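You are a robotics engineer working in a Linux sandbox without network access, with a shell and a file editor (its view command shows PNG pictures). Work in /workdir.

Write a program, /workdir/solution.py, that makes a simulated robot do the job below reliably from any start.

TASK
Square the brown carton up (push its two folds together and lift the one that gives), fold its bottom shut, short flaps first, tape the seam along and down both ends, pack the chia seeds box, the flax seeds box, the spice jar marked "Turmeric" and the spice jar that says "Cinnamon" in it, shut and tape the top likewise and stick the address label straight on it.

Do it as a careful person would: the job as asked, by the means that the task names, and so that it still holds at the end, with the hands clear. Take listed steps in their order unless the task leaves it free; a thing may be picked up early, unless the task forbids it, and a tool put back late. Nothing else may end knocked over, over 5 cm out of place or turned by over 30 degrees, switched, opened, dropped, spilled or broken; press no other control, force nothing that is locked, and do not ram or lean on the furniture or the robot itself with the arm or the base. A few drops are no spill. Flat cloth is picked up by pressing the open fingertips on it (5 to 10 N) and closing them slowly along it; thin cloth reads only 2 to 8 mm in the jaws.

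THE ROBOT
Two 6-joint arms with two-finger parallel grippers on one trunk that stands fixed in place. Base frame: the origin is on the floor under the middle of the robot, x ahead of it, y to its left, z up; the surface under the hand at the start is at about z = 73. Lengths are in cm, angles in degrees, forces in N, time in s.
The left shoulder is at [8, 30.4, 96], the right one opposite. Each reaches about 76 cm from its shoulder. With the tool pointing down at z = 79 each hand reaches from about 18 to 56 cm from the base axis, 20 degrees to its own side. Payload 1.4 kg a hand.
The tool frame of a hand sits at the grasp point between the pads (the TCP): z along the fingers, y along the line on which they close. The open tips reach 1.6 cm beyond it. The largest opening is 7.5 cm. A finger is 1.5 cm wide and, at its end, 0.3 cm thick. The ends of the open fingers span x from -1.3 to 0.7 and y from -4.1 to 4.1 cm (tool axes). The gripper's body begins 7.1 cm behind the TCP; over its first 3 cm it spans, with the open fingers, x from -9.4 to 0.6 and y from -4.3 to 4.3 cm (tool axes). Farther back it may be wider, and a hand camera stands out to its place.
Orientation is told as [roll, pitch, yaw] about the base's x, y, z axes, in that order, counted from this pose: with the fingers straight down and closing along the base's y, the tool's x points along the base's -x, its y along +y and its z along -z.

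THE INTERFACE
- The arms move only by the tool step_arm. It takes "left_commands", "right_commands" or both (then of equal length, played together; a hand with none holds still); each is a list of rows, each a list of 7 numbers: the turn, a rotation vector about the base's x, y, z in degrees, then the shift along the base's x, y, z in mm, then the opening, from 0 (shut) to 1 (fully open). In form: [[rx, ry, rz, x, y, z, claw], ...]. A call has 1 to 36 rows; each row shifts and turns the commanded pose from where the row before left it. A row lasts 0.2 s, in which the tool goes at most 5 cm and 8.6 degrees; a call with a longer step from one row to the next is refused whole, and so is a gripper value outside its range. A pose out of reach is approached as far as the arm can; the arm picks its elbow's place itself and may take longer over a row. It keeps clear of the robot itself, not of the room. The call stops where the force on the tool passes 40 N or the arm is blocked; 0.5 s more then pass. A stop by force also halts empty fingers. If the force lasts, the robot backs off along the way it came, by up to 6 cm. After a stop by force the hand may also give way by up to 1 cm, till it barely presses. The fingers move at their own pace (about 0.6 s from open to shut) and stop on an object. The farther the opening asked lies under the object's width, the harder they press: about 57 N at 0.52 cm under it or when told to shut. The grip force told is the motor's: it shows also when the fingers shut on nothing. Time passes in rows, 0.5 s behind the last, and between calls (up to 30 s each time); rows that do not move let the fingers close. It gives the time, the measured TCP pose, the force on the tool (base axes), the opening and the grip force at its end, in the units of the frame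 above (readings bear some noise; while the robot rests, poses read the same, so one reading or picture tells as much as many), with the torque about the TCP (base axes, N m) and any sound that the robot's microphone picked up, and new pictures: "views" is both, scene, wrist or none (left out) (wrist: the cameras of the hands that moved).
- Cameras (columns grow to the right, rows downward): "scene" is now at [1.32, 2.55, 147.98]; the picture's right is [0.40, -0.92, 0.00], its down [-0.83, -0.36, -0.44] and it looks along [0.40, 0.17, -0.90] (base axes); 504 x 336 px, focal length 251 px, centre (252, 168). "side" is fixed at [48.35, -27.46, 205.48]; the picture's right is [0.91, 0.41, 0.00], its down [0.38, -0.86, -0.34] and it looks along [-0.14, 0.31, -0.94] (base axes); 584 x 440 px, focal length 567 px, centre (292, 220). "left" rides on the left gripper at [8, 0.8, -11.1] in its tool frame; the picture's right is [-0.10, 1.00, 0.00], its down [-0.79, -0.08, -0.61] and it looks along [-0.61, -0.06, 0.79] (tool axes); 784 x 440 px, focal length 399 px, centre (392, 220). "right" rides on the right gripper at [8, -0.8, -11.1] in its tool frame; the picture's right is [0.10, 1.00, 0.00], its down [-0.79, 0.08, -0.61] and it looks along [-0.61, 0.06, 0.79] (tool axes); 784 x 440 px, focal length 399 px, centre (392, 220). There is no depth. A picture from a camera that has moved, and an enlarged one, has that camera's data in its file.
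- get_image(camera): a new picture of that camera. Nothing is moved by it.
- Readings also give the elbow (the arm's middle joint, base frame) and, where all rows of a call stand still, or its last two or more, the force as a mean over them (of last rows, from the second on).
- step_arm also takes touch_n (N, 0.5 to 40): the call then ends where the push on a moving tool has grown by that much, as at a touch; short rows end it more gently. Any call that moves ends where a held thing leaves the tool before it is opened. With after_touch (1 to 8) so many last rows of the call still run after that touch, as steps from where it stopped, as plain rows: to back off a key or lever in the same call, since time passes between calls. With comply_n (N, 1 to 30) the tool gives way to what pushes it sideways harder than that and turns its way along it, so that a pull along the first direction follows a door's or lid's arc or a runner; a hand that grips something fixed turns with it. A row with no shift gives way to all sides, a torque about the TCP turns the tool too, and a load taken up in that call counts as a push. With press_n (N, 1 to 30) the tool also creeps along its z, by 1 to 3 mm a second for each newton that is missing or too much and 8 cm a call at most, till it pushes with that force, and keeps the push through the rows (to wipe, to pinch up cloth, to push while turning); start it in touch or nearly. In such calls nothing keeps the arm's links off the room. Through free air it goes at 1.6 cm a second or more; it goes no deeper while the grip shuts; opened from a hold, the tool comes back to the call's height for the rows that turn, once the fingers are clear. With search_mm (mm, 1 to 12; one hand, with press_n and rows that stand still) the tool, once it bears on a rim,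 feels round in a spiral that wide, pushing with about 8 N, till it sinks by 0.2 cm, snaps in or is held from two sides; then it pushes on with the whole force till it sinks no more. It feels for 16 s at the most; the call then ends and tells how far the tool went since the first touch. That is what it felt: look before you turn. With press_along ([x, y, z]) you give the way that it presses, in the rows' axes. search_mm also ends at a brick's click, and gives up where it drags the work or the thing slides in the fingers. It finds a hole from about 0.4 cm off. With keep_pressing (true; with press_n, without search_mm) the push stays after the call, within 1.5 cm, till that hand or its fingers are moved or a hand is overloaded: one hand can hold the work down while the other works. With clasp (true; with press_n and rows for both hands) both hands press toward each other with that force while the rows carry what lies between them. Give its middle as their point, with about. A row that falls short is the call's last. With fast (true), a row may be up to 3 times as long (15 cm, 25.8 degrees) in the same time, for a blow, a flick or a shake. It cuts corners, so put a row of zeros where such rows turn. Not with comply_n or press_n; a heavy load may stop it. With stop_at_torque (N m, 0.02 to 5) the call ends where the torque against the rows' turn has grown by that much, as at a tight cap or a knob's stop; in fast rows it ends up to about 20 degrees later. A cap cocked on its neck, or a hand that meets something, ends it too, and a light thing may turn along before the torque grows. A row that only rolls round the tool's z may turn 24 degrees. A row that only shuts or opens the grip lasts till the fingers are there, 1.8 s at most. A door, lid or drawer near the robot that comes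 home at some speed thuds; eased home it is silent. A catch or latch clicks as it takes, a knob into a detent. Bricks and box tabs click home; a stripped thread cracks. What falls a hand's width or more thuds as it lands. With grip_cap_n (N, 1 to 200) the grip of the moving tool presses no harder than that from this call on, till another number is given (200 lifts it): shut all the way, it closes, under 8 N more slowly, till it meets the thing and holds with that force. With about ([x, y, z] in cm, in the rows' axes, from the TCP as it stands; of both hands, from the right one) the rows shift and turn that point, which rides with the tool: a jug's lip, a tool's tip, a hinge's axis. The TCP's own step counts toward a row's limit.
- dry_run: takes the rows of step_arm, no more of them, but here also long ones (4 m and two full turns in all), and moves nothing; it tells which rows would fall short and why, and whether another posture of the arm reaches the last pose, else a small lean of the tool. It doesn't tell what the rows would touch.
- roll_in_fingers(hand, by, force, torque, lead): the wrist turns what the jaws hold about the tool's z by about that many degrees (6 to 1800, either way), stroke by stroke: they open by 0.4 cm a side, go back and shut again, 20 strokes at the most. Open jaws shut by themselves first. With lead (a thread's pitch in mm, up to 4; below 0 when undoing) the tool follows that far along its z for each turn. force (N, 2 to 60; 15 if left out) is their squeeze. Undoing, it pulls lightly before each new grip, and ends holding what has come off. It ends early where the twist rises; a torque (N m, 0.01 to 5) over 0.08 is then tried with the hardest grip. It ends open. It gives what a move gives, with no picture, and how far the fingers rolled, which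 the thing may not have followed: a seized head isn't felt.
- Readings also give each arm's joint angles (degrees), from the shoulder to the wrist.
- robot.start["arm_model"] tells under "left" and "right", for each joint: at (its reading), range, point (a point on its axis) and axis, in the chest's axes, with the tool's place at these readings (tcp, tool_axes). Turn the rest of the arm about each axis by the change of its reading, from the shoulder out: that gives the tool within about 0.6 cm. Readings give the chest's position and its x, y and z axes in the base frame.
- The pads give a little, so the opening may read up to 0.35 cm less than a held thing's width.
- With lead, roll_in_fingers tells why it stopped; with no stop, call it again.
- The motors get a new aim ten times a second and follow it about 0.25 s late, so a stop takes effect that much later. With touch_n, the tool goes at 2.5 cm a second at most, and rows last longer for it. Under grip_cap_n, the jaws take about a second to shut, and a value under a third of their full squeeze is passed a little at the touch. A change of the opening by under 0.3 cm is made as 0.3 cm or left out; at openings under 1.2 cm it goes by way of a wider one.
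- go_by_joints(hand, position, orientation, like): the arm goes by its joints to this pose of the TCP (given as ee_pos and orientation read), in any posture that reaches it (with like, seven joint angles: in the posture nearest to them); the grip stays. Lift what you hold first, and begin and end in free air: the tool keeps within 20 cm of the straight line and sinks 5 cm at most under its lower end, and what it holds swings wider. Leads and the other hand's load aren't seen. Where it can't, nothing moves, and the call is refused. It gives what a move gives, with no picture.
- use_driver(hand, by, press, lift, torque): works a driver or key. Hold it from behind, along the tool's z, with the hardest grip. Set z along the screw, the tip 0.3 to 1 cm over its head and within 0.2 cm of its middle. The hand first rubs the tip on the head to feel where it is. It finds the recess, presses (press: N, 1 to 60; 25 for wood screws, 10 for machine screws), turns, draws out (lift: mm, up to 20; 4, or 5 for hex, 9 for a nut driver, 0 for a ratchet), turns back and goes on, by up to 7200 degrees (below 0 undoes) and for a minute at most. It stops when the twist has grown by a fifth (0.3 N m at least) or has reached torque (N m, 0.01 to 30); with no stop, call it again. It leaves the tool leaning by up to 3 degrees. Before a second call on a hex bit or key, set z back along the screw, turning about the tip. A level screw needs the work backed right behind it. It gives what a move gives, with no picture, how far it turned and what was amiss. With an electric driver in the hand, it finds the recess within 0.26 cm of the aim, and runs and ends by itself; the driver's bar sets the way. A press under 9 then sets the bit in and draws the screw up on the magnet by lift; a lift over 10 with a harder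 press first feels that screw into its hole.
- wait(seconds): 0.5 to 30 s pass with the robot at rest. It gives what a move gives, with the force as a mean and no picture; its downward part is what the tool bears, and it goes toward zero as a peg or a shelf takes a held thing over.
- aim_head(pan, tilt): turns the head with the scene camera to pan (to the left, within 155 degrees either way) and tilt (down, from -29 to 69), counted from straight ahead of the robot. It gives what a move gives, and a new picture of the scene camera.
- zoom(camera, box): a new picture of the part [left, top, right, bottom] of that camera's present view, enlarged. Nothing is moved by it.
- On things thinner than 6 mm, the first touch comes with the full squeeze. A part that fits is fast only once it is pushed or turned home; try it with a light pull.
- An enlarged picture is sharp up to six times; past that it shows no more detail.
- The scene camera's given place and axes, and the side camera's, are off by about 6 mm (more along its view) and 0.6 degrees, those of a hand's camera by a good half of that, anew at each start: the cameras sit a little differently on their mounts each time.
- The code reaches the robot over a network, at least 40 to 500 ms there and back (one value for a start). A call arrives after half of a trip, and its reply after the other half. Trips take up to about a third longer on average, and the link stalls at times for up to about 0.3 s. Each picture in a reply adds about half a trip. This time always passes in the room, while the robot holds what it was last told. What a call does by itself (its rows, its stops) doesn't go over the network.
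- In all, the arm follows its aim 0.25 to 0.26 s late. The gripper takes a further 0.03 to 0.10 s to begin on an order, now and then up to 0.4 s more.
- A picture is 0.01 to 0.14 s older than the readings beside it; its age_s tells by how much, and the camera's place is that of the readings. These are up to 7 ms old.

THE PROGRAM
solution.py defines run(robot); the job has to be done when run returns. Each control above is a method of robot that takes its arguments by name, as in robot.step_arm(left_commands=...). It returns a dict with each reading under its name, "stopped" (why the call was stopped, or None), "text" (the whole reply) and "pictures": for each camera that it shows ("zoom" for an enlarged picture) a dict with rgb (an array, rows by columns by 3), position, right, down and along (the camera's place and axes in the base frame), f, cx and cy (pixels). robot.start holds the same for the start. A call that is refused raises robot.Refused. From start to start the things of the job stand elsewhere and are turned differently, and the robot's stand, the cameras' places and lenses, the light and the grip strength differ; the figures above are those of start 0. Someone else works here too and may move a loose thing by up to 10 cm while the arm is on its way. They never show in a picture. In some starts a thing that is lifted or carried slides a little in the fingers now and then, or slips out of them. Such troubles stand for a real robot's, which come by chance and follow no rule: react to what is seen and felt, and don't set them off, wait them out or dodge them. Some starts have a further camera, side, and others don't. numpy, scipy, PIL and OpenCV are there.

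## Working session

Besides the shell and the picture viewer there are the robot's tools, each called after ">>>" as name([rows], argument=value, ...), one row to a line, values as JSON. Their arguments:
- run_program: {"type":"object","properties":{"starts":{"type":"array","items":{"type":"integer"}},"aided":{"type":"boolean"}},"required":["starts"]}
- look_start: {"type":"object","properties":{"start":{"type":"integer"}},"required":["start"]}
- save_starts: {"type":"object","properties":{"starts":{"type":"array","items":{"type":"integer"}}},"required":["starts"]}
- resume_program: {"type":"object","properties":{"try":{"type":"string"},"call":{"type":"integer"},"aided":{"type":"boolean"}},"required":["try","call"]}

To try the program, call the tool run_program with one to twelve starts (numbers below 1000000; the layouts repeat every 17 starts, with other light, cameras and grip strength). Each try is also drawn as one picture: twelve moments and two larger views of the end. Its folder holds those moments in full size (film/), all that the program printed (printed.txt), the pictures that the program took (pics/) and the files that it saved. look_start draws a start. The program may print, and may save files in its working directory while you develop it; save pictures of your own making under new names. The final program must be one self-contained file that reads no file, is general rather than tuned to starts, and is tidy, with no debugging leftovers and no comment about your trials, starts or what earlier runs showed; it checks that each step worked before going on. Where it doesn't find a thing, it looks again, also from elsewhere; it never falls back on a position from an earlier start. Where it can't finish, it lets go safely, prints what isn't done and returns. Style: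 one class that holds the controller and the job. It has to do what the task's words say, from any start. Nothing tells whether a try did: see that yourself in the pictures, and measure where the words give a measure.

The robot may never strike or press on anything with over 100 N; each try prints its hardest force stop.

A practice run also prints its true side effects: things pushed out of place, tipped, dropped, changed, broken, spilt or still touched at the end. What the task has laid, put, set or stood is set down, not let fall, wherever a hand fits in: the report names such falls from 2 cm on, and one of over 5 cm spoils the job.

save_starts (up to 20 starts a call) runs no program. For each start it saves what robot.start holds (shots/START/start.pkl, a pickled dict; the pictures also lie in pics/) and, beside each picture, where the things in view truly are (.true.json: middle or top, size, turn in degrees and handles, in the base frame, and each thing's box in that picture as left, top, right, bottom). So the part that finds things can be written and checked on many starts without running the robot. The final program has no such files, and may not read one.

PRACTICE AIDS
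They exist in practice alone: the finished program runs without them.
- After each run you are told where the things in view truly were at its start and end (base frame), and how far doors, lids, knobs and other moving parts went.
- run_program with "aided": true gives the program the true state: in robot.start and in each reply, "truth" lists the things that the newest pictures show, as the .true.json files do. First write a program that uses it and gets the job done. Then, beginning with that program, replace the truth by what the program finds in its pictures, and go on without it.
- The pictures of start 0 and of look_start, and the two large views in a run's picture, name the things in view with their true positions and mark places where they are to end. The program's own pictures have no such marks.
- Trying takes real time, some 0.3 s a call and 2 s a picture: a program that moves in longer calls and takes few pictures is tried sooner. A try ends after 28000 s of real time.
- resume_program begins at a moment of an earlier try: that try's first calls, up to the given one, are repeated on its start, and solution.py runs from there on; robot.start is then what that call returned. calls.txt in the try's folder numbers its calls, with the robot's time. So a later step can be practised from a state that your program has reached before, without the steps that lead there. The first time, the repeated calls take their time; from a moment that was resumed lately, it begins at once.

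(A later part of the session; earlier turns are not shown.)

>>> resume_program(try="100_start168", call=120, aided=true)

```text
start 168: the program ran to its end; ended at 405 s after 17 calls; force stops 0; side effects: none; picture: runs/104_start168/film.png
truly, at the start (base frame, cm): brown carton middle [51.7, -17.8, 73.2], turned -101.0 degrees; chia seeds box middle [50.8, 9.1, 77.2], turned 46.0 degrees; brown carton inside top [47.6, -17.0, 79.8], turned -101.0 degrees; flax seeds box middle [58.8, 16.2, 77.2], turned 37.0 degrees; spice jar middle [56.6, 2.9, 77.0], turned 52.0 degrees; spice jar middle [64.4, 9.9, 77.0], turned 34.0 degrees; address label middle [47.9, 20.1, 81.0], turned 42.0 degrees; brown carton left bottom flap middle [44.6, -13.9, 73.8], turned to 0.0 degrees (shut 90.0, open 0.0); brown carton front bottom flap middle [43.7, -16.3, 73.2], turned to 0.0 degrees (shut 90.0, open 0.0); brown carton back bottom flap middle [41.2, -29.0, 74.0], turned to 0.0 degrees (shut 90.0, open 0.0); brown carton left wall middle [52.2, -15.4, 73.8], turned to 2.0 degrees (shut 90.0, open 0.0); brown carton right bottom flap middle [41.1, -31.6, 73.4], turned to -0.0 degrees (shut 90.0, open 0.0); lid middle [56.6, 2.9, 79.9], turned 52.0 degrees; label feeder middle [45.4, 23.0, 77.2], turned 42.0 degrees; brown carton back wall middle [49.2, -30.6, 74.0], turned to 178.0 degrees (shut 90.0, open 0.0); brown carton left top flap middle [59.8, -16.9, 73.8], turned to 0.0 degrees (shut 90.0, open 0.0)
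truly, at the end (base frame, cm): brown carton middle [47.5, -16.6, 73.2], turned -116.0 degrees; chia seeds box middle [50.8, 9.1, 77.2], turned 46.0 degrees; brown carton inside top [43.7, -14.8, 79.8], turned -116.0 degrees; flax seeds box middle [58.8, 16.2, 77.2], turned 37.0 degrees; spice jar middle [56.6, 2.9, 77.0], turned 52.0 degrees; spice jar middle [64.4, 9.9, 77.0], turned 34.0 degrees; address label middle [47.9, 20.1, 81.0], turned 42.0 degrees; brown carton back bottom flap middle [38.1, -17.5, 85.5], turned to 1.4 degrees (shut 90.0, open 0.0); brown carton left bottom flap middle [43.4, -7.2, 79.5], turned to 0.4 degrees (shut 90.0, open 0.0); brown carton back wall middle [45.4, -21.0, 85.6], turned to 112.2 degrees (shut 90.0, open 0.0); brown carton front bottom flap middle [40.2, -13.1, 73.3], turned to 1.3 degrees (shut 90.0, open 0.0); brown carton right bottom flap middle [35.5, -23.7, 79.3], turned to -0.0 degrees (shut 90.0, open 0.0); brown carton left wall middle [50.4, -10.6, 79.5], turned to 67.8 degrees (shut 90.0, open 0.0); brown carton right wall middle [42.5, -27.1, 79.3], turned to 67.8 degrees (shut 90.0, open 0.0); brown carton back top flap middle [52.7, -24.6, 85.6], turned to 0.0 degrees (shut 90.0, open 0.0); brown carton left top flap middle [57.4, -13.9, 79.5], turned to 0.0 degrees (shut 90.0, open 0.0)
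truly, parts that move: brown carton left bottom flap turns from 90 (shut) to 0 (open) degrees: 0 at the start, 0 to 0.5 on the way, 0.4 at the end; brown carton front bottom flap turns from 90 (shut) to 0 (open) degrees: 0 at the start, -0.1 to 2.4 on the way, 1.3 at the end; brown carton back bottom flap turns from 90 (shut) to 0 (open) degrees: 0 at the start, 0 to 4.9 on the way, 1.4 at the end; brown carton left wall turns from 90 (shut) to 0 (open) degrees: 2 at the start, 2 to 135 on the way, 67.8 at the end; brown carton right bottom flap turns from 90 (shut) to 0 (open) degrees: -0 at the start, -0 to -0 on the way, -0 at the end; brown carton back wall turns from 90 (shut) to 0 (open) degrees: 178 at the start, 45 to 178 on the way, 112.2 at the end; brown carton left top flap turns from 90 (shut) to 0 (open) degrees: 0 at the start, 0 to 0 on the way, 0 at the end; brown carton front top flap turns from 90 (shut) to 0 (open) degrees: 0 at the start, 0 to 0 on the way, 0 at the end
tip [-71.   18.4  32. ] aim [-70.9  18.6  32.4] w 3.4 [123]  C=[49.7, -16.9, 73.2] yaw -92.0 tilt 0
tip [-4.8  8.7 12.3] aim [-4.9  7.7 13. ] w 3.4 [126]  C=[49.2, -16.5, 73.4] yaw -89.0 tilt 2 frontB=2 rightW=90
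   confirm carton 0.24 736
   overlap 0.9642819
tip [3.  7.3 8.3] aim [2.9 6.5 8.6] w 3.4 [129]  C=[52.1, -18.1, 73.2] yaw -89.0 tilt 0 backB=2 rightW=62
tip [2.9 7.1 8.2] aim [2.9 7.6 8.3] w 0.0 [131]  C=[52.1, -18.1, 73.2] yaw -89.0 tilt 0 backB=2 rightW=66
tip [2.9 6.7 8.4] aim [2.9 6.5 8.6] w 0.0 [133]  C=[52.1, -18.1, 73.2] yaw -89.0 tilt 0 backB=2 rightW=66
tip [3.1 7.2 8.4] aim [2.9 6.5 8.6] w 3.4 [135]  C=[52.1, -18.1, 73.3] yaw -89.0 tilt 2 backB=5 frontB=2 rightW=65
tip [-4.7  7.7 12.8] aim [-4.9  7.7 13. ] w 3.4 [137]  C=[47.5, -16.6, 73.2] yaw -116.0 tilt 0 rightW=68
did not get hold of the flap
```

```bash
cd /workdir && cat > /tmp/e.py <<'EOF'
from tools.ed import sub
H='src/h_carry.py'
sub(H,"""        back = backs[((box_distance(drawn, flap) - FINGER_BALLS[:, 2]).min(-1) < 1).sum(1).clip(0, len(backs) - 1)]
""","""        too_near = (box_distance(drawn, flap) - FINGER_BALLS[:, 2]).min(-1) < (2 if lying(self.carton) else 1)
        back = backs[too_near.sum(1).clip(0, len(backs) - 1)]
""")
sub(H,"gap = 3.4 if lying(self.carton) else 2.6","gap = 4.4 if lying(self.carton) else 2.6")
EOF
cat > /tmp/f.py <<'EOF'
import sys; sys.argv=['x']; sys.path.insert(0,'/workdir/tools')
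from mock3 import *
for shut in (0,90):
  for st in (2,):
    b=Mock(st); b.solids['unknown']=[]
    for yaw in (-115,-105,-95,-85,-75,-65):
        row=[]
        for x,y in ((45,-18),(48,-26),(48,-18),(48,-8),(52,-18),(52,-8)):
            f=standing(x,y,yaw,TABLE+WIDTH/2+BOARD)@turn(X,90)
            b.carton=dict(frame=f,skew=90,upper=np.zeros(4),lower=np.full(4,float(shut)))
            res=[]
            def best(what,rating,cost=0,ways_of=None): res.append(rating.max()); raise Trouble('x')
            b.best=best
            try: b.stand_up(*b.free_place(*(PACKING_PLACE if shut else FOLDING_PLACE)))
            except Trouble: pass
            row.append(res[0])
        print(shut,yaw,np.array(row))
EOF
grep -n "def tipped" -A8 src/b_models.py; ./build dev/allm.py; echo before; python3 /tmp/f.py; PYTHONPATH=. python3 /tmp/e.py; ./build dev/allm.py; echo after; python3 /tmp/f.py
```

```text
68:def tipped(carton, x, y):
69-    """The state after a quarter turn away from the robot. A lying carton's upper flaps are those that point at the robot."""
70-    frame = resting(carton, turn(carton['frame'][:3, 0], -90) @ carton['frame'], x, y)
71-    if lying(carton):
72-        return dict(carton, frame=frame)
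73-    opposite = [FAR, RIGHT, NEAR, LEFT]
74-    return {'frame': frame @ turn(X, 180), 'skew': 90, 'upper': carton['lower'][opposite], 'lower': carton['upper'][opposite]}
75-
76-
before
0 -115 [1.   1.   0.9  0.48 1.   1.  ]
0 -105 [0.62 1.   0.37 1.   0.75 1.  ]
0 -95 [1.   1.   0.99 1.   1.   0.47]
0 -85 [0.47 0.39 1.   1.   1.   0.84]
0 -75 [0.38 1.   0.96 0.83 1.   0.65]
0 -65 [0.37 0.37 0.72 0.72 0.88 0.66]
90 -115 [1.   1.   0.93 0.48 1.   1.  ]
90 -105 [0.62 1.   0.63 0.59 1.   1.  ]
90 -95 [1.   1.   0.99 0.59 1.   0.42]
90 -85 [0.89 0.39 0.32 1.   1.   0.32]
90 -75 [0.75 1.   1.   1.   1.   0.43]
90 -65 [0.4  0.37 0.8  0.8  1.   1.  ]
after
0 -115 [1.   1.   0.91 0.48 1.   1.  ]
0 -105 [0.36 1.   0.99 1.   0.59 1.  ]
0 -95 [1.   0.59 0.63 0.89 0.84 1.  ]
0 -85 [0.69 1.   1.   1.   0.81 0.64]
0 -75 [0.44 0.7  0.7  0.7  0.7  0.44]
0 -65 [0.41 0.18 0.69 0.69 0.61 0.41]
90 -115 [1.   1.   0.91 0.48 1.   1.  ]
90 -105 [0.41 1.   1.   0.61 1.   1.  ]
90 -95 [1.   0.59 0.63 0.46 1.   1.  ]
90 -85 [0.99 1.   1.   1.   0.81 1.  ]
90 -75 [0.9  0.87 1.   1.   1.   1.  ]
90 -65 [0.44 0.18 0.88 1.   0.83 0.7 ]
```

```bash
cd /workdir && cat > /tmp/e.py <<'EOF'
from tools.ed import sub
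G='src/g_open.py'
sub(G,"""            beyond = 2 * np.maximum(abs(x - 49) - 2.7, 0) + np.maximum(abs(wrap(yaw + 95)) - 10, 0) + np.maximum(abs(y + 17) - 15, 0)
""","""            beyond = np.maximum([2 * (abs(x - 49) - 2.7), abs(y + 17) - 15, abs(wrap(yaw + 95)) - (10 if soft else 24)], 0).sum(0)
""")
T='src/j_tape.py'
sub(T,"def roll_tape(self, path, backing=None, **options):","def roll_tape(self, path, backing=None, leeway=2.8, **options):")
sub(T,"path[-1][:2]) > 2.8:","path[-1][:2]) > leeway:")
sub(T,"""        backing = self.hold_edge(self.roller_way(along + over(beyond - 1) + down + cut[:2] + away))
        self.roll_tape(along[1:], backing)
        level = self.roller_place()[2]
        for farther in 0, 1:
            self.roll_tape(over(beyond - farther)[farther:], backing)
            if self.roller_place()[2] < level - .9:
                break
        sunk = np.array([0, np.clip(self.roller_place()[2] - level + 2.1, 0, 1.2), 0, 0, 0])
        self.roll_tape(np.array([over(beyond - farther)[-1], *down[:2]]) - sunk, backing, hold=3)
        self.roll_tape(down[2:], backing)
""","""        level = self.roller_place()[2]
        backing = self.hold_edge(self.roller_way(along + over(beyond - 1) + down + cut[:2] + away))
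        self.roll_tape(along[1:], backing, leeway=5)
        if self.roller_place()[2] > level - 1.5:  # else it has rolled over the edge by itself
            for farther in 0, 1:
                self.roll_tape(over(beyond - farther)[farther:], backing)
                if self.roller_place()[2] < level - .9:
                    break
            sunk = np.array([0, np.clip(self.roller_place()[2] - level + 2.1, 0, 1.2), 0, 0, 0])
            self.roll_tape(np.array([over(beyond - farther)[-1], *down[:2]]) - sunk, backing, hold=3)
        self.roll_tape(down[2:], backing)
""")
K='src/k_pack.py'
sub(K,"""        self.move(hand, way[-1] @ correction, opening=self.width(hand) + 1, hold=3)
        self.move(hand, *way[-2::-1][:4], hold=0)
""","""        self.let_go(hand, way[-1] @ correction, way)

    def let_go(self, hand, frame, way):
        \"\"\"Opens a hand a little at a pose, lifts it straight off the thing and takes it back along the way it came.\"\"\"
        self.move(hand, frame, opening=self.width(hand) + 1.1, hold=3)
        self.move(hand, shift(2.5 * Z) @ frame, step=.6)
        self.move(hand, *way[-3::-1][:3], hold=0)
""")
sub(K,"""            self.move(hand, pushed, opening=self.width(hand) + 1, hold=3)
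            self.move(hand, *way[-2::-1][:4], hold=0)
""","""            self.let_go(hand, pushed, way)
""")
sub('src/b_models.py',"'turmeric jar': (3.3, -3.5), 'cinnamon jar': (-3.3, -3.5)","'turmeric jar': (3.4, -3.5), 'cinnamon jar': (-3.4, -3.5)")
EOF
PYTHONPATH=. python3 /tmp/e.py; cat src/l_label.py | sed -n 1,120p
```

```text
    # ------------------------------------------------------------ the label

    @staticmethod
    def laying_way(label, grip):
        """Poses in which a hand brings the label down to a pose, and then draws out from under it."""
        down, end = label @ grip, label[..., :3, 0] * (1, 1, 0)
        return np.stack([shift(3 * Z) @ down, down, shift(2.5 * end) @ down @ shift(-Z),
                         shift(3 * end + 3 * Z) @ down @ shift(-2 * Z)], -3)

    def label_plans(self, hand):
        """Ways in which a hand pinches the label's free end, peels it off and lays it along the seam."""
        heading, side, aside = grid(np.arange(-90, 91, 15), [1, -1], [-1.9, 0, 1.9])
        level = -np.column_stack([cos(heading), sin(heading), 0 * heading])
        pads = np.column_stack([3.65 + 0 * aside, aside, 0 * aside])
        deep = np.minimum(.85 / (cos(heading) + 1e-9), (2.9 - aside * np.sign(heading)) / (abs(sin(heading)) + 1e-9)) < 1.75
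        level, pads, side = level[deep], pads[deep], side[deep]
        grips = tool(level, side[:, None] * np.cross(Z, level), pads + .7 * level)
        label = self.place_of('label') @ shift(FEEDER_HEIGHT * Z)
        nose = -LABEL_SIZE[0] / 2 * X
        peeled = label @ shift(np.outer([0, 0, 0, 4], Z)) @ turn(Y, [0, -12, -25, -25], nose)
        along, across, tilt = grid([-3, -1.5, 0, 1.5, 3], [3.1, -3.1], [10, 15, 20, 27])
        places = carton_top(self.carton) @ standing(along, across, 90 + 90 * SIDE[hand], 0)
        laid = places @ turn(Y, -tilt, nose)
        laying = np.array([self.rate(hand, self.laying_way(laid, grip), self.obstacles(), opening=1.2, tips=2, other=())
                           for grip in grips])
        laying_cost = tilt / 60 + abs(along) / 15
        plans = []
        for grip, ahead, pad, rating in zip(grips, level, pads, laying):
            last = np.argmax(np.minimum(rating, .7) - laying_cost)
            for pitch in 0, 10, 20, 30:
                pitched = shift(pad) @ turn(np.cross(Z, ahead), pitch) @ shift(-pad) @ grip
                take = np.concatenate([label @ shift(np.outer([-4, -2], ahead)) @ pitched, peeled @ pitched])
                taking, = self.rate(hand, take[None], self.obstacles(), opening=np.r_[2.2, 2.2, 2.2, 0, 0, 0], tips=4, other=())
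                plans.append({'rating': min(taking, rating[last], .7), 'hand': hand, 'grip': grip, 'take': take, 'place': places[last],
                              'laid': laid[last], 'cost': laying_cost[last] + pitch / 60 + (1 + ahead[0]) / 5 + abs(pad[1]) / 20
                              - SIDE[hand] / 8})
        return plans

    def peel_label(self, plan):
        hand = plan['hand']
        self.park(OTHER[hand])
        self.travel(hand, plan['take'][0], 2.2, hold=2)
        take = shift(self.check_thing('label', hand)) @ plan['take']
        take = take @ self.steer(hand, take[:3])
        self.move(hand, take[2], opening=0, hold=6, grip_cap_n=200)
        self.move(hand, *take[3:], step=.5)
        self.load[hand] = label_load(plan['grip'])

    def measure_label(self, hand):
        """Corrects how the label sits in the fingers, from the head's view of it. Returns how well it fits."""
        frame = self.hand_pose(hand) @ self.load[hand]['frame']
        picture = self.look(corners(slab(frame, (14, 11, 1))), 5)
        values, quality = fit_best([picture], lambda v: label_model(frame @ standing(*v[:3], 0), v[3]),
                                   [(0, 0, yaw, 1) for yaw in (0, -12, 12)], (.4, .4, 5, .5), keep=2, blurs=(.5, .25, .12, .06))
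        self.note('label', values, quality)
        if quality < .2:
            raise Trouble('the label is not in the fingers')
        if (abs(values[:3]) > (.5, .5, 2.5)).any():
            self.load[hand] = label_load(np.linalg.inv(self.load[hand]['frame'] @ standing(*values[:3], 0)))

    def dabs(self, hands, label, places, opening, other=None):
        """One of the hands, and poses in which its fingertips, side by side across a lying label, are over places and on them."""
        lean, twist, side = grid(np.arange(-45, 56, 10), [0, 15, -15, 30, -30], [1, -1])
        grips = turn(Z, twist) @ tool(np.outer(sin(lean), X) - np.outer(cos(lean), Z), np.outer(side, X), np.zeros(3))
        ways = label @ shift([(x, 0, z) for x in places for z in (2.5, 0)]) @ grips[:, None]
        rating = np.concatenate([self.rate(hand, ways, self.obstacles(), opening=opening, tips=4, other=other) for hand in hands])
        cost = np.tile(abs(lean - 15) / 60 + abs(twist) / 40, len(hands))
        which, index = divmod(self.best('press the label on', rating, cost), len(ways))
        return hands[which], ways[index].reshape(-1, 2, 4, 4)

    def lay_label(self, plan):
        """Sets the held label's nose on the carton, holds it down there and draws the pinching fingers out."""
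        hand, presser = plan['hand'], OTHER[plan['hand']]
        self.travel(hand, self.laying_way(plan['laid'], plan['grip'])[0], hold=2)
        self.measure_label(hand)
        above, down, out, away = self.laying_way(plan['laid'], np.linalg.inv(self.load[hand]['frame']))
        over, on = self.dabs([presser], plan['place'], [-3.4], 3.2, self.along(hand, down))[1][0]
        correction = self.steer(hand, [above, (above + down) / 2])
        self.move(hand, down @ correction, step=.4, hold=2)
        self.load[hand] = None
        self.travel(presser, shift(2 * Z) @ over, 3.2, hold=0)
        self.move(presser, over, on, pushing(on, -8 * Z), step=1, hold=2)
        self.grip(hand, 1.2)
        self.move(hand, out @ correction, away, step=.5)
        self.move(presser, on, over)

    def press_label(self, label):
        """Dabs the lying label down from its nose to its end."""
        for opening in 3.8, 0:
            hand, way = self.dabs(list(SIDE), label, np.linspace(-3.7, 3.7, 6), opening, ())
            self.park(OTHER[hand])
            self.travel(hand, way[0, 0], opening, hold=0)
            self.move(hand, *[waypoint for over, on in way for waypoint in (over, on, pushing(on, -7 * Z), on, over)], step=1.3)

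    def find_stuck_label(self, expected):
        """Where the label lies on the carton."""
        picture = self.look(corners(slab(expected, (18, 14, 1))), 5)
        values, quality = fit_best([picture], lambda v: label_model(expected @ standing(*v, -.3)),
                                   [(0, 0, yaw) for yaw in (0, -10, 10)], (.8, .8, 5), keep=2)
        self.note('stuck', values, quality)
        if quality < .3:
            raise Trouble('the label is not on the carton')
        return expected @ standing(*values, 0)

    def stick_label(self):
        """Takes the label from its feeder and sticks it on the carton's top, along the seam."""
        if not self.label_plan or not self.label_plan['peeled']:
            self.label_plan = dict(self.best_plan('stick the label on', self.label_plans('left') + self.label_plans('right')), peeled=False)
            self.peel_label(self.label_plan)
            self.label_plan['peeled'] = True
        if self.load[self.label_plan['hand']]:
            self.lay_label(self.label_plan)
        self.park()
        self.press_label(self.find_stuck_label(self.label_plan['place']))
        self.park()
        twist = wrap(yaw_of(self.find_stuck_label(self.label_plan['place'])) - yaw_of(self.carton['frame']), 180)
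        self.note('twist', twist)
        if abs(twist) > 10:
            raise Trouble('the label sits askew')
```

```bash
cd /workdir && cat > /tmp/e.py <<'EOF'
from tools.ed import sub
K='src/k_pack.py'
sub(K,"self.width(hand) + 1.1","self.width(hand) + 1")
sub(K,'''        """Ways to stand one of the goods in its place in the carton. Over the flaps it may be tilted for more reach."""
        jar = name in JARS
        heading, inset, tilt = grid([-90, -80, -102, -115] if jar else [-90], [0, .25], [0, 15, 28, 40])
''','''        """Ways to stand one of the goods in its place in the carton. Over the flaps it may be tilted for more reach.

        On a second try the last jar swings in from the end wall, which clears its place should the other have fallen.
        """
        jar, swings = name in JARS, [0, 10, 13] if self.whim and name == JARS[-1] else [0]
        heading, inset, tilt, swing = grid([-90, -80, -102, -115] if jar else [-90], [0, .25], [0, 15, 28, 40], swings)
''')
sub(K,'''        obstacles = self.obstacles(['table', name] + [('lower', wall) for wall in range(4)])
''','''        swung = turn(self.carton['frame'][:3, 1], np.outer(swing, [0, .5, 1, 1, 1, 0]), 14 * Z) @ pose(places[:, None, :3, :3])
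        obstacles = self.obstacles(['table', name] + [('lower', wall) for wall in range(4)])
''')
sub(K,'''            lowered = (shift(np.outer(lifts, Z) + places[:, None, :3, 3]) @ turn(axis, np.outer(tilt, shares), 6.5 * Z)
                       @ pose(places[:, None, :3, :3]))
''','''            lowered = shift(np.outer(lifts, Z) + places[:, None, :3, 3]) @ turn(axis, np.outer(tilt, shares), 6.5 * Z) @ swung
''')
sub(K,"tilt / 500 + inset / 2 + abs(lean - 15) / 200 + offset**2 / 10)","tilt / 500 + inset / 2 - swing / 12 + abs(lean - 15) / 200 + offset**2 / 10)")
EOF
PYTHONPATH=. python3 /tmp/e.py; cat > dev/jar3.py <<'EOF'
def run(robot):
    b = Dev(robot); b.opening = {h: b.width(h) for h in SIDE}
    b.check_carton(skew=0, flaps=3); b.whim = .12
    steer = b.steer
    def logged(hand, frames, **o):
        if b.load[hand]: print(np.array([apply(np.linalg.inv(b.carton['frame']) @ f @ b.load[hand]['frame'], 0 * Z) for f in frames]).round(1).tolist())
        return steer(hand, frames, **o)
    b.steer = logged
    try: b.pack('cinnamon jar')
    except Trouble as e: print(e)
    b.call('step_arm', right_commands=[[0] * 6 + [.6]], views='both'); inv = np.linalg.inv(b.carton['frame'])
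    print([(apply(inv, np.array(t['centre'])).round(1).tolist(), t['tilt']) for t in b.truth if t['name'].startswith(('spice jar'))])
EOF
./build dev/allm.py && python3 tools/mock3.py dev/allm.py 1 3 | cut -c1-150; ./build dev/jar3.py runs/100_start167/st_0409*
```

```text
The carton is packed, taped and labelled.
1 mock ok t=1182 cpu=17
The carton is packed, taped and labelled.
3 mock ok t=1179 cpu=18
```

>>> resume_program(try="100_start167", call=445, aided=true)

```text
start 167: the program ran to its end; ended at 1245 s after 25 calls; force stops 0; side effects: none; picture: runs/105_start167/film.png
truly, at the start (base frame, cm): brown carton middle [39.9, -26.1, 73.2], turned -88.0 degrees; chia seeds box middle [42.0, 12.3, 77.2], turned -93.0 degrees; brown carton inside top [35.7, -26.2, 79.9], turned -88.0 degrees; flax seeds box middle [40.7, 1.6, 77.2], turned -102.0 degrees; spice jar middle [33.5, 13.1, 77.0], turned -87.0 degrees; spice jar middle [32.2, 2.7, 77.0], turned -105.0 degrees; address label middle [51.4, 5.8, 81.0], turned -97.0 degrees; brown carton left bottom flap middle [32.1, -23.8, 73.8], turned to 0.0 degrees (shut 90.0, open 0.0); brown carton front bottom flap middle [31.8, -26.3, 73.2], turned to -0.0 degrees (shut 90.0, open 0.0); brown carton left wall middle [39.8, -23.6, 73.8], turned to 2.0 degrees (shut 90.0, open 0.0); brown carton back bottom flap middle [32.2, -39.3, 74.0], turned to 0.0 degrees (shut 90.0, open 0.0); brown carton back wall middle [40.3, -39.1, 74.0], turned to 178.0 degrees (shut 90.0, open 0.0); brown carton left top flap middle [47.6, -23.3, 73.8], turned to 0.0 degrees (shut 90.0, open 0.0); brown carton front top flap middle [48.1, -25.8, 73.2], turned to -0.0 degrees (shut 90.0, open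 0.0); lid middle [32.2, 2.7, 79.9], turned -105.0 degrees; lid middle [33.5, 13.1, 79.9], turned -87.0 degrees
truly, at the end (base frame, cm): brown carton middle [40.0, -18.9, 78.0], turned -94.0 degrees; chia seeds box middle [35.3, -22.1, 77.4], turned 174.0 degrees; brown carton inside top [33.4, -18.5, 73.8], turned -94.0 degrees; flax seeds box middle [36.1, -16.8, 77.4], turned -6.0 degrees; spice jar middle [31.3, -11.6, 77.2], turned 164.0 degrees; address label middle [51.4, 5.8, 81.0], turned -97.0 degrees; brown carton right top flap middle [32.8, -27.7, 85.7], turned to -0.0 degrees (shut 90.0, open 0.0); red tape gun middle [43.3, -64.0, 76.4], turned 20.0 degrees; parcel fittings tray middle [43.2, -61.9, 73.4], turned -89.0 degrees; brown carton right wall middle [32.7, -27.7, 78.0], turned to 89.4 degrees (shut 90.0, open 0.0); brown carton back top flap middle [26.8, -18.2, 86.1], turned to 1.1 degrees (shut 90.0, open 0.0); brown carton right bottom flap middle [32.9, -24.4, 73.6], turned to 89.8 degrees (shut 90.0, open 0.0); brown carton back wall middle [26.7, -18.2, 78.0], turned to 90.6 degrees (shut 90.0, open 0.0); brown carton front top flap middle [40.1, -18.9, 86.1], turned to -1.5 degrees (shut 90.0, open 0.0)
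truly, parts that move: brown carton left bottom flap turns from 90 (shut) to 0 (open) degrees: 0 at the start, 0 to 89.9 on the way, 89.8 at the end; brown carton front bottom flap turns from 90 (shut) to 0 (open) degrees: -0 at the start, -0 to 90.2 on the way, 90.2 at the end; brown carton left wall turns from 90 (shut) to 0 (open) degrees: 2 at the start, 2 to 89.4 on the way, 89.4 at the end; brown carton back bottom flap turns from 90 (shut) to 0 (open) degrees: 0 at the start, 0 to 90.2 on the way, 90.1 at the end; brown carton back wall turns from 90 (shut) to 0 (open) degrees: 178 at the start, 90.6 to 178 on the way, 90.6 at the end; brown carton left top flap turns from 90 (shut) to 0 (open) degrees: 0 at the start, -18.1 to 0 on the way, -6.3 at the end; brown carton front top flap turns from 90 (shut) to 0 (open) degrees: -0 at the start, -4 to 0.9 on the way, -1.5 at the end; brown carton back top flap turns from 90 (shut) to 0 (open) degrees: 1.1 at the start, 1.1 to 1.1 on the way, 1.1 at the end
  m q=1.13 at [ 34.1 -17.1  78.2] yaw -98.9 skew 90 up [ 1. -3. -3. -0.] [411]  C=[40.3, -17.8, 78.0] yaw -98.0 tilt 90 rightB=90 rightW=89
   cinnamon jar True right 0.46 [-0.09 -0.   -1.  ] [ 31.18 -13.41  73.7 ]
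   check [-0.15  0.11 -0.01] 0.42 255.74
   width 3.81 [-0.26  0.   -0.32]
[[-3.2, -3.5, 12.9], [-4.8, -3.5, 8.6], [-6.3, -3.5, 4.9], [-6.3, -3.5, 0.9], [-6.3, -3.5, -1.6], [-3.2, -3.5, -3.5]]
   down [0.77 1.08 0.63]
  m q=1.11 at [ 33.8 -18.8  78.2] yaw -94.3 skew 90 up [ 1. -2. -4. -3.] [433]  C=[40.0, -18.9, 78.0] yaw -94.0 tilt 90 rightB=90 rightW=89
[([-7.0, -3.0, -1.0], 0)]
```

```bash
cd /workdir; cat > dev/tw.py <<'EOF'
def run(robot):
    b = Dev(robot); b.first = b.last = 14; b.do_job(); b.park(); keep('end', b.look(carton_top(b.carton)[None, :3, 3], 5))
EOF
./build dev/tw.py runs/100_start171/st_0489*
```

```text
(no output)
```

>>> resume_program(try="100_start171", call=489)

```text
start 171: the program ran to its end; ended at 1520 s after 48 calls; force stops 0; side effects: none; picture: runs/106_start171/film.png
truly, at the start (base frame, cm): brown carton middle [40.9, -8.2, 73.2], turned -102.0 degrees; chia seeds box middle [47.4, 16.7, 77.2], turned 97.0 degrees; brown carton inside top [36.8, -7.4, 79.8], turned -102.0 degrees; flax seeds box middle [46.8, 27.3, 77.2], turned 88.0 degrees; spice jar middle [55.9, 17.3, 77.0], turned 103.0 degrees; spice jar middle [55.3, 27.8, 77.0], turned 85.0 degrees; address label middle [37.0, 21.3, 81.0], turned 93.0 degrees; label feeder middle [33.2, 21.1, 77.2], turned 93.0 degrees; brown carton left bottom flap middle [33.8, -4.2, 73.8], turned to 0.0 degrees (shut 90.0, open 0.0); brown carton front bottom flap middle [32.9, -6.6, 73.2], turned to 0.0 degrees (shut 90.0, open 0.0); brown carton back bottom flap middle [30.3, -19.3, 74.0], turned to 0.0 degrees (shut 90.0, open 0.0); brown carton left wall middle [41.4, -5.8, 73.8], turned to 2.0 degrees (shut 90.0, open 0.0); brown carton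 back wall middle [38.3, -20.9, 74.0], turned to 178.0 degrees (shut 90.0, open 0.0); parcel parts tray middle [43.1, 21.6, 73.4], turned 93.0 degrees; brown carton left top flap middle [49.0, -7.3, 73.8], turned to 0.0 degrees (shut 90.0, open 0.0); brown carton front top flap middle [48.9, -9.8, 73.2], turned to 0.0 degrees (shut 90.0, open 0.0)
truly, at the end (base frame, cm): brown carton middle [51.8, -14.5, 78.0], turned -47.0 degrees; chia seeds box middle [50.5, -20.0, 77.4], turned -137.0 degrees; brown carton inside top [46.8, -19.0, 73.8], turned -47.0 degrees; flax seeds box middle [46.4, -15.0, 77.4], turned -137.0 degrees; spice jar middle [46.5, -23.6, 77.2], turned -50.0 degrees; spice jar middle [42.3, -18.9, 77.2], turned -140.0 degrees; address label middle [37.0, 21.3, 81.0], turned 93.0 degrees; red tape gun middle [44.3, -49.9, 76.4], turned 25.0 degrees; parcel fittings tray middle [44.3, -49.2, 73.4], turned -79.0 degrees; label feeder middle [33.2, 21.1, 77.2], turned 93.0 degrees; brown carton back wall middle [42.0, -23.6, 78.0], turned to 90.3 degrees (shut 90.0, open 0.0); brown carton back top flap middle [44.4, -21.3, 82.8], turned to 90.3 degrees (shut 90.0, open 0.0)
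truly, parts that move: brown carton left bottom flap turns from 90 (shut) to 0 (open) degrees: 0 at the start, 0 to 107 on the way, 89.6 at the end; brown carton front bottom flap turns from 90 (shut) to 0 (open) degrees: 0 at the start, -1.5 to 90.4 on the way, 90 at the end; brown carton back bottom flap turns from 90 (shut) to 0 (open) degrees: 0 at the start, -13.4 to 90.4 on the way, 90 at the end; brown carton left wall turns from 90 (shut) to 0 (open) degrees: 2 at the start, 2 to 135 on the way, 89.7 at the end; brown carton back wall turns from 90 (shut) to 0 (open) degrees: 178 at the start, 45 to 178 on the way, 90.3 at the end; brown carton left top flap turns from 90 (shut) to 0 (open) degrees: 0 at the start, 0 to 99.9 on the way, 90 at the end; brown carton front top flap turns from 90 (shut) to 0 (open) degrees: 0 at the start, -11.4 to 90.4 on the way, 90.3 at the end; brown carton back top flap turns from 90 (shut) to 0 (open) degrees: 0 at the start, -0.3 to 90.4 on the way, 90.3 at the end
   confirm tape gun 0.70 307
   gun [ 0.54 -0.01 -0.29 -0.44  0.3   0.23] 0.44
   roll [12.44 -0.13 -3.87] 
   roll [10.12 -0.06 -4.04]  rip
   roll [10.12 -0.14 -1.  ]  rip
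   roll [11.17 -0.01 -0.14] 
   roll [ 7.51 -0.13  0.71] 
   roll [ 7.06 -0.38  0.58]  rip
   roll [ 1.55 -0.57  0.51]  rip, rip
   roll [-9.9  -0.01 -1.3 ]  rip, rip, rip, rip rip,
   roll [-9.47 -0.92 -4.03]  rip
   roll [-9.57 -0.38 -4.11]  snap
   roll [-13.53   0.17   3.91] 
  m q=1.16 at [ 46.4 -18.7  78.2] yaw -47.1 skew 90 up [88. 87. 88. 88.] [534]  
   tape [-1.14 -0.39 -1.19 -0.35]
[535] 14tapetop t=1513 real=214 cpu=5
The carton is packed, taped and labelled.
```

```bash
cd /workdir && ./build dev/su.py runs/100_start168/st_0120*
```

```text
(no output)
```

>>> resume_program(try="100_start168", call=120, aided=true)

```text
start 168: the program ran to its end; ended at 420 s after 22 calls; force stops 0; side effects: none; picture: runs/107_start168/film.png
truly, at the start (base frame, cm): brown carton middle [51.7, -17.8, 73.2], turned -101.0 degrees; chia seeds box middle [50.8, 9.1, 77.2], turned 46.0 degrees; brown carton inside top [47.6, -17.0, 79.8], turned -101.0 degrees; flax seeds box middle [58.8, 16.2, 77.2], turned 37.0 degrees; spice jar middle [56.6, 2.9, 77.0], turned 52.0 degrees; spice jar middle [64.4, 9.9, 77.0], turned 34.0 degrees; address label middle [47.9, 20.1, 81.0], turned 42.0 degrees; brown carton left bottom flap middle [44.6, -13.9, 73.8], turned to 0.0 degrees (shut 90.0, open 0.0); brown carton front bottom flap middle [43.7, -16.3, 73.2], turned to 0.0 degrees (shut 90.0, open 0.0); brown carton back bottom flap middle [41.2, -29.0, 74.0], turned to 0.0 degrees (shut 90.0, open 0.0); brown carton left wall middle [52.2, -15.4, 73.8], turned to 2.0 degrees (shut 90.0, open 0.0); brown carton right bottom flap middle [41.1, -31.6, 73.4], turned to -0.0 degrees (shut 90.0, open 0.0); lid middle [56.6, 2.9, 79.9],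 turned 52.0 degrees; label feeder middle [45.4, 23.0, 77.2], turned 42.0 degrees; brown carton back wall middle [49.2, -30.6, 74.0], turned to 178.0 degrees (shut 90.0, open 0.0); brown carton left top flap middle [59.8, -16.9, 73.8], turned to 0.0 degrees (shut 90.0, open 0.0)
truly, at the end (base frame, cm): brown carton middle [36.0, -16.0, 84.4], turned -85.0 degrees; chia seeds box middle [50.8, 9.1, 77.2], turned 46.0 degrees; brown carton inside top [42.7, -15.4, 88.6], turned -85.0 degrees; flax seeds box middle [58.8, 16.2, 77.2], turned 37.0 degrees; spice jar middle [56.6, 2.9, 77.0], turned 52.0 degrees; spice jar middle [64.4, 9.9, 77.0], turned 34.0 degrees; address label middle [47.9, 20.1, 81.0], turned 42.0 degrees; brown carton right bottom flap middle [43.5, -24.9, 92.1], turned to -0.0 degrees (shut 90.0, open 0.0); brown carton right wall middle [43.5, -24.9, 84.4], turned to 87.2 degrees (shut 90.0, open 0.0); parcel fittings tray middle [53.3, -56.9, 73.4], turned -88.0 degrees; red tape gun middle [53.1, -56.4, 76.4], turned 2.0 degrees; brown carton front bottom flap middle [36.0, -16.0, 92.5], turned to -0.0 degrees (shut 90.0, open 0.0); brown carton right top flap middle [43.5, -24.9, 76.7], turned to -0.0 degrees (shut 90.0, open 0.0)
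truly, parts that move: brown carton left bottom flap turns from 90 (shut) to 0 (open) degrees: 0 at the start, 0 to 0.5 on the way, 0.4 at the end; brown carton front bottom flap turns from 90 (shut) to 0 (open) degrees: 0 at the start, 0 to 0 on the way, -0 at the end; brown carton back bottom flap turns from 90 (shut) to 0 (open) degrees: 0 at the start, -13.1 to 0.8 on the way, 0.8 at the end; brown carton left wall turns from 90 (shut) to 0 (open) degrees: 2 at the start, 2 to 91.5 on the way, 87.2 at the end; brown carton right bottom flap turns from 90 (shut) to 0 (open) degrees: -0 at the start, -0 to -0 on the way, -0 at the end; brown carton back wall turns from 90 (shut) to 0 (open) degrees: 178 at the start, 88.5 to 178 on the way, 92.8 at the end; brown carton left top flap turns from 90 (shut) to 0 (open) degrees: 0 at the start, 0 to 0 on the way, 0 at the end; brown carton back top flap turns from 90 (shut) to 0 (open) degrees: 0 at the start, 0 to 0.1 on the way, 0.1 at the end
tip [-70.9  18.4  32. ] aim [-70.9  18.6  32.4] w 4.4 [123]  C=[49.7, -16.9, 73.2] yaw -92.0 tilt 0
tip [-9.2  8.4 13.4] aim [-9.1  8.3 13.8] w 4.4 [125]  C=[49.7, -16.9, 73.2] yaw -92.0 tilt 0 rightW=92
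   confirm carton 0.38 789
   overlap 0.9630976
tip [-1.   6.3  7.5] aim [-0.8  6.1  7.8] w 4.4 [128]  C=[49.7, -16.9, 73.2] yaw -92.0 tilt 0 rightW=92
tip [-0.5  8.4  6.8] aim [-0.8  7.6  7.3] w 0.3 [130]  C=[49.1, -16.9, 73.7] yaw -92.0 tilt 4 backB=-13 rightW=90
tip [-2.  12.3  0.2] aim [-2.2 11.8  0.6] w 0.3 [132]  C=[36.1, -16.0, 84.4] yaw -85.0 tilt 90 rightW=87
tip [-2.  12.3  0.2] aim [-2.2 11.8  0.6] w 0.3 [134]  C=[36.1, -16.0, 84.4] yaw -85.0 tilt 90 rightW=87
tip [-2.1 12.2  0.4] aim [-2.2 11.8  0.6] w 2.0 [136]  C=[36.0, -16.0, 84.4] yaw -85.0 tilt 90 rightW=87
tip [-10.4  17.9   1.3] aim [-10.4  18.2   1.6] w 2.0 [138]  C=[36.0, -16.0, 84.4] yaw -85.0 tilt 90
tip [-70.9  18.3  31.9] aim [-70.9  18.6  32.4] w 2.0 [140]  C=[36.0, -16.0, 84.4] yaw -85.0 tilt 90 rightW=87
  m q=1.21 at [ 43.4 -15.5  84.3] yaw -86.1 skew 89 up [ 1. -3. -2. -0.] [142]  C=[36.0, -16.0, 84.4] yaw -85.0 tilt 90 rightW=87
```

```bash
cd /workdir && ./build dev/all.py
```

```text
(no output)
```

>>> run_program(starts=[177,178,179,180,181,182,183,184,185,186,187,188])

```text
start 177: the program ran to its end; ended at 1569 s after 566 calls; force stops 0; side effects: none; picture: runs/108_start177/film.png
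truly, at the start (base frame, cm): brown carton middle [34.3, -18.7, 73.2], turned -83.0 degrees; chia seeds box middle [34.0, 18.4, 77.2], turned -86.0 degrees; brown carton inside top [30.1, -19.2, 79.8], turned -83.0 degrees; flax seeds box middle [34.1, 7.7, 77.2], turned -95.0 degrees; spice jar middle [25.5, 18.2, 77.0], turned -80.0 degrees; spice jar middle [25.6, 7.7, 77.0], turned -98.0 degrees; address label middle [44.1, 13.3, 81.0], turned -90.0 degrees; brown carton left wall middle [34.0, -16.2, 73.8], turned to 2.0 degrees (shut 90.0, open 0.0); brown carton left bottom flap middle [26.3, -17.2, 73.8], turned to 0.0 degrees (shut 90.0, open 0.0); brown carton front bottom flap middle [26.2, -19.7, 73.2], turned to 0.0 degrees (shut 90.0, open 0.0); brown carton left top flap middle [41.7, -15.3, 73.8], turned to 0.0 degrees (shut 90.0, open 0.0); brown carton front top flap middle [42.4, -17.7, 73.2], turned to 0.0 degrees (shut 90.0, open 0.0); lid middle [25.6, 7.7, 79.9], turned -98.0 degrees; brown carton back wall middle [35.9, -31.6, 74.0], turned to 178.0 degrees (shut 90.0, open 0.0); brown carton back bottom flap middle [27.8, -32.6, 74.0], turned to 0.0 degrees (shut 90.0, open 0.0); brown carton back top flap middle [44.0, -30.6, 74.0], turned to 0.0 degrees (shut 90.0, open 0.0)
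truly, at the end (base frame, cm): brown carton middle [51.3, -14.7, 78.0], turned -48.0 degrees; chia seeds box middle [50.3, -20.1, 77.4], turned 41.0 degrees; brown carton inside top [46.4, -19.2, 73.8], turned -48.0 degrees; flax seeds box middle [46.0, -15.1, 77.4], turned 41.0 degrees; spice jar middle [46.3, -24.2, 77.2], turned 22.0 degrees; spice jar middle [41.8, -18.7, 77.2], turned -116.0 degrees; address label middle [44.8, -22.4, 83.0], turned -137.0 degrees; red tape gun middle [38.6, -56.1, 76.4], turned -1.0 degrees; parcel fittings tray middle [38.6, -56.3, 73.4], turned -90.0 degrees; brown carton back wall middle [41.4, -23.6, 78.0], turned to 90.1 degrees (shut 90.0, open 0.0); brown carton back top flap middle [43.9, -21.4, 82.8], turned to 90.3 degrees (shut 90.0, open 0.0); lid middle [46.3, -24.1, 80.2], turned 22.0 degrees
truly, parts that move: brown carton left wall turns from 90 (shut) to 0 (open) degrees: 2 at the start, 2 to 135 on the way, 89.9 at the end; brown carton left bottom flap turns from 90 (shut) to 0 (open) degrees: 0 at the start, 0 to 108.4 on the way, 89.6 at the end; brown carton front bottom flap turns from 90 (shut) to 0 (open) degrees: 0 at the start, -0.9 to 90.4 on the way, 90 at the end; brown carton left top flap turns from 90 (shut) to 0 (open) degrees: 0 at the start, 0 to 100.1 on the way, 89.9 at the end; brown carton front top flap turns from 90 (shut) to 0 (open) degrees: 0 at the start, -11.1 to 90.4 on the way, 90.3 at the end; brown carton back wall turns from 90 (shut) to 0 (open) degrees: 178 at the start, 45 to 178 on the way, 90.1 at the end; brown carton back bottom flap turns from 90 (shut) to 0 (open) degrees: 0 at the start, -13.1 to 90.4 on the way, 90 at the end; brown carton back top flap turns from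 90 (shut) to 0 (open) degrees: 0 at the start, -0.1 to 90.4 on the way, 90.3 at the end
   TROUBLE an arm was stopped: stopped in row 7 (right hand): the held thing left the tool
The carton is packed, taped and labelled.

start 178: the program ran to its end; ended at 1611 s after 538 calls; force stops 0; side effects: none; picture: runs/108_start178/film.png
truly, at the start (base frame, cm): chia seeds box middle [35.7, 9.2, 77.2], turned -81.0 degrees; brown carton inside top [31.5, -22.0, 79.8], turned -91.0 degrees; flax seeds box middle [36.6, -1.5, 77.2], turned -90.0 degrees; spice jar middle [27.2, 8.2, 77.0], turned -75.0 degrees; spice jar middle [28.2, -2.2, 77.0], turned -93.0 degrees; address label middle [46.2, 4.9, 81.0], turned -85.0 degrees; brown carton back wall middle [35.5, -35.0, 74.0], turned to 178.0 degrees (shut 90.0, open 0.0); brown carton back top flap middle [43.7, -35.1, 74.0], turned to 0.0 degrees (shut 90.0, open 0.0); brown carton left wall middle [35.7, -19.5, 73.8], turned to 2.0 degrees (shut 90.0, open 0.0); brown carton back bottom flap middle [27.4, -34.9, 74.0], turned to 0.0 degrees (shut 90.0, open 0.0); brown carton front top flap middle [43.8, -22.1, 73.2], turned to 0.0 degrees (shut 90.0, open 0.0); brown carton left top flap middle [43.4, -19.6, 73.8], turned to 0.0 degrees (shut 90.0, open 0.0); brown carton front bottom flap middle [27.5, -21.9, 73.2], turned to 0.0 degrees (shut 90.0, open 0.0); brown carton left bottom flap middle [28.0, -19.4, 73.8], turned to 0.0 degrees (shut 90.0, open 0.0); lid middle [28.2, -2.2, 79.9], turned -93.0 degrees; lid middle [27.2, 8.2, 79.9], turned -75.0 degrees
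truly, at the end (base frame, cm): brown carton middle [51.7, -17.7, 78.0], turned -51.0 degrees; chia seeds box middle [50.1, -23.2, 77.4], turned -142.0 degrees; brown carton inside top [46.5, -21.8, 73.8], turned -51.0 degrees; flax seeds box middle [46.5, -18.1, 77.4], turned 39.0 degrees; spice jar middle [45.8, -26.5, 77.2], turned -97.0 degrees; spice jar middle [42.1, -21.2, 77.2], turned -128.0 degrees; address label middle [48.6, -20.2, 83.0], turned -146.0 degrees; red tape gun middle [37.7, -64.7, 76.4], turned 5.0 degrees; parcel fittings tray middle [38.0, -64.1, 73.4], turned -90.0 degrees; brown carton back wall middle [41.3, -26.0, 78.0], turned to 90.4 degrees (shut 90.0, open 0.0); brown carton back top flap middle [43.8, -24.0, 82.8], turned to 90.2 degrees (shut 90.0, open 0.0); lid middle [45.8, -26.5, 80.2], turned -97.0 degrees; lid middle [42.1, -21.3, 80.2], turned -128.0 degrees; brown carton right top flap middle [50.1, -26.4, 82.4], turned to 89.9 degrees (shut 90.0, open 0.0)
truly, parts that move: brown carton back wall turns from 90 (shut) to 0 (open) degrees: 178 at the start, 45 to 178 on the way, 90.4 at the end; brown carton back top flap turns from 90 (shut) to 0 (open) degrees: 0 at the start, 0 to 90.4 on the way, 90.2 at the end; brown carton left wall turns from 90 (shut) to 0 (open) degrees: 2 at the start, 2 to 135 on the way, 89.6 at the end; brown carton back bottom flap turns from 90 (shut) to 0 (open) degrees: 0 at the start, -14.4 to 90.4 on the way, 90 at the end; brown carton front top flap turns from 90 (shut) to 0 (open) degrees: 0 at the start, -11.3 to 90.4 on the way, 90.3 at the end; brown carton left top flap turns from 90 (shut) to 0 (open) degrees: 0 at the start, 0 to 100 on the way, 89.9 at the end; brown carton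 front bottom flap turns from 90 (shut) to 0 (open) degrees: 0 at the start, -0.8 to 90.4 on the way, 90 at the end; brown carton left bottom flap turns from 90 (shut) to 0 (open) degrees: 0 at the start, -0.4 to 110.7 on the way, 89.6 at the end
The carton is packed, taped and labelled.

start 179: the program ran to its end; ended at 1766 s after 580 calls; force stops 0; side effects: none; picture: runs/108_start179/film.png
truly, at the start (base frame, cm): brown carton middle [42.8, -20.7, 73.2], turned -42.0 degrees; chia seeds box middle [34.0, 11.9, 77.2], turned 4.0 degrees; brown carton inside top [40.0, -23.9, 79.8], turned -42.0 degrees; flax seeds box middle [44.7, 11.9, 77.2], turned -5.0 degrees; spice jar middle [34.3, 3.4, 77.0], turned 10.0 degrees; spice jar middle [44.8, 3.4, 77.0], turned -8.0 degrees; address label middle [39.2, 22.0, 81.0], turned 0.0 degrees; lid middle [34.3, 3.4, 79.9], turned 10.0 degrees; brown carton left wall middle [41.0, -19.0, 73.8], turned to 2.0 degrees (shut 90.0, open 0.0); brown carton left bottom flap middle [35.7, -24.8, 73.8], turned to 0.0 degrees (shut 90.0, open 0.0); lid middle [44.8, 3.4, 79.9], turned -8.0 degrees; brown carton left top flap middle [46.2, -13.3, 73.8], turned to 0.0 degrees (shut 90.0, open 0.0); brown carton front bottom flap middle [37.3, -26.7, 73.2], turned to 0.0 degrees (shut 90.0, open 0.0); label feeder middle [39.2, 25.8, 77.2], turned 0.0 degrees; brown carton front top flap middle [48.3, -14.7, 73.2], turned to 0.0 degrees (shut 90.0, open 0.0); brown carton back wall middle [52.4, -29.5, 74.0], turned to 178.0 degrees (shut 90.0, open 0.0)
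truly, at the end (base frame, cm): brown carton middle [51.2, -15.6, 78.0], turned -50.0 degrees; chia seeds box middle [50.0, -20.9, 77.4], turned 41.0 degrees; brown carton inside top [46.0, -19.9, 73.8], turned -50.0 degrees; flax seeds box middle [45.8, -16.1, 77.4], turned 40.0 degrees; spice jar middle [45.3, -24.8, 77.2], turned 21.0 degrees; spice jar middle [42.3, -20.7, 77.1], turned 54.0 degrees; address label middle [48.2, -17.5, 83.0], turned -140.0 degrees; red tape gun middle [42.8, -55.4, 76.4], turned 2.0 degrees; parcel fittings tray middle [43.2, -56.3, 73.4], turned -88.0 degrees; label feeder middle [39.2, 25.8, 77.2], turned 0.0 degrees; brown carton back wall middle [41.0, -24.3, 78.0], turned to 90.3 degrees (shut 90.0, open 0.0); brown carton back top flap middle [43.5, -22.1, 82.8], turned to 90.2 degrees (shut 90.0, open 0.0); lid middle [45.3, -24.8, 80.2], turned 21.0 degrees
truly, parts that move: brown carton left wall turns from 90 (shut) to 0 (open) degrees: 2 at the start, 2 to 135 on the way, 89.7 at the end; brown carton left bottom flap turns from 90 (shut) to 0 (open) degrees: 0 at the start, 0 to 110.8 on the way, 89.6 at the end; brown carton left top flap turns from 90 (shut) to 0 (open) degrees: 0 at the start, 0 to 97.9 on the way, 89.9 at the end; brown carton front bottom flap turns from 90 (shut) to 0 (open) degrees: 0 at the start, -1.2 to 90.4 on the way, 90 at the end; brown carton front top flap turns from 90 (shut) to 0 (open) degrees: 0 at the start, -9.7 to 90.4 on the way, 90.2 at the end; brown carton back wall turns from 90 (shut) to 0 (open) degrees: 178 at the start, 45 to 178 on the way, 90.3 at the end; brown carton back bottom flap turns from 90 (shut) to 0 (open) degrees: 0 at the start, -12.8 to 90.4 on the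 way, 90 at the end; brown carton back top flap turns from 90 (shut) to 0 (open) degrees: 0 at the start, 0 to 90.4 on the way, 90.2 at the end
The carton is packed, taped and labelled.

start 180: the program ran to its end; ended at 1603 s after 546 calls; force stops 0; side effects: none; picture: runs/108_start180/film.png
truly, at the start (base frame, cm): brown carton middle [40.4, -20.5, 73.2], turned -105.0 degrees; chia seeds box middle [41.2, 14.2, 77.2], turned -85.0 degrees; brown carton inside top [36.4, -19.4, 79.8], turned -105.0 degrees; flax seeds box middle [41.4, 3.5, 77.2], turned -94.0 degrees; spice jar middle [32.7, 13.8, 77.0], turned -79.0 degrees; spice jar middle [32.9, 3.3, 77.0], turned -97.0 degrees; address label middle [51.4, 9.2, 81.0], turned -89.0 degrees; brown carton left bottom flap middle [33.6, -16.0, 73.8], turned to 0.0 degrees (shut 90.0, open 0.0); brown carton front bottom flap middle [32.6, -18.3, 73.2], turned to 0.0 degrees (shut 90.0, open 0.0); brown carton back bottom flap middle [29.1, -30.9, 74.0], turned to 0.0 degrees (shut 90.0, open 0.0); brown carton left wall middle [41.1, -18.1, 73.8], turned to 2.0 degrees (shut 90.0, open 0.0); brown carton back wall middle [37.0, -33.0, 74.0], turned to 178.0 degrees (shut 90.0, open 0.0); brown carton left top flap middle [48.6, -20.2, 73.8], turned to 0.0 degrees (shut 90.0, open 0.0); brown carton front top flap middle [48.3, -22.7, 73.2], turned to 0.0 degrees (shut 90.0, open 0.0); brown carton back top flap middle [44.8, -35.2, 74.0], turned to 0.0 degrees (shut 90.0, open 0.0); lid middle [32.9, 3.3, 79.9], turned -97.0 degrees
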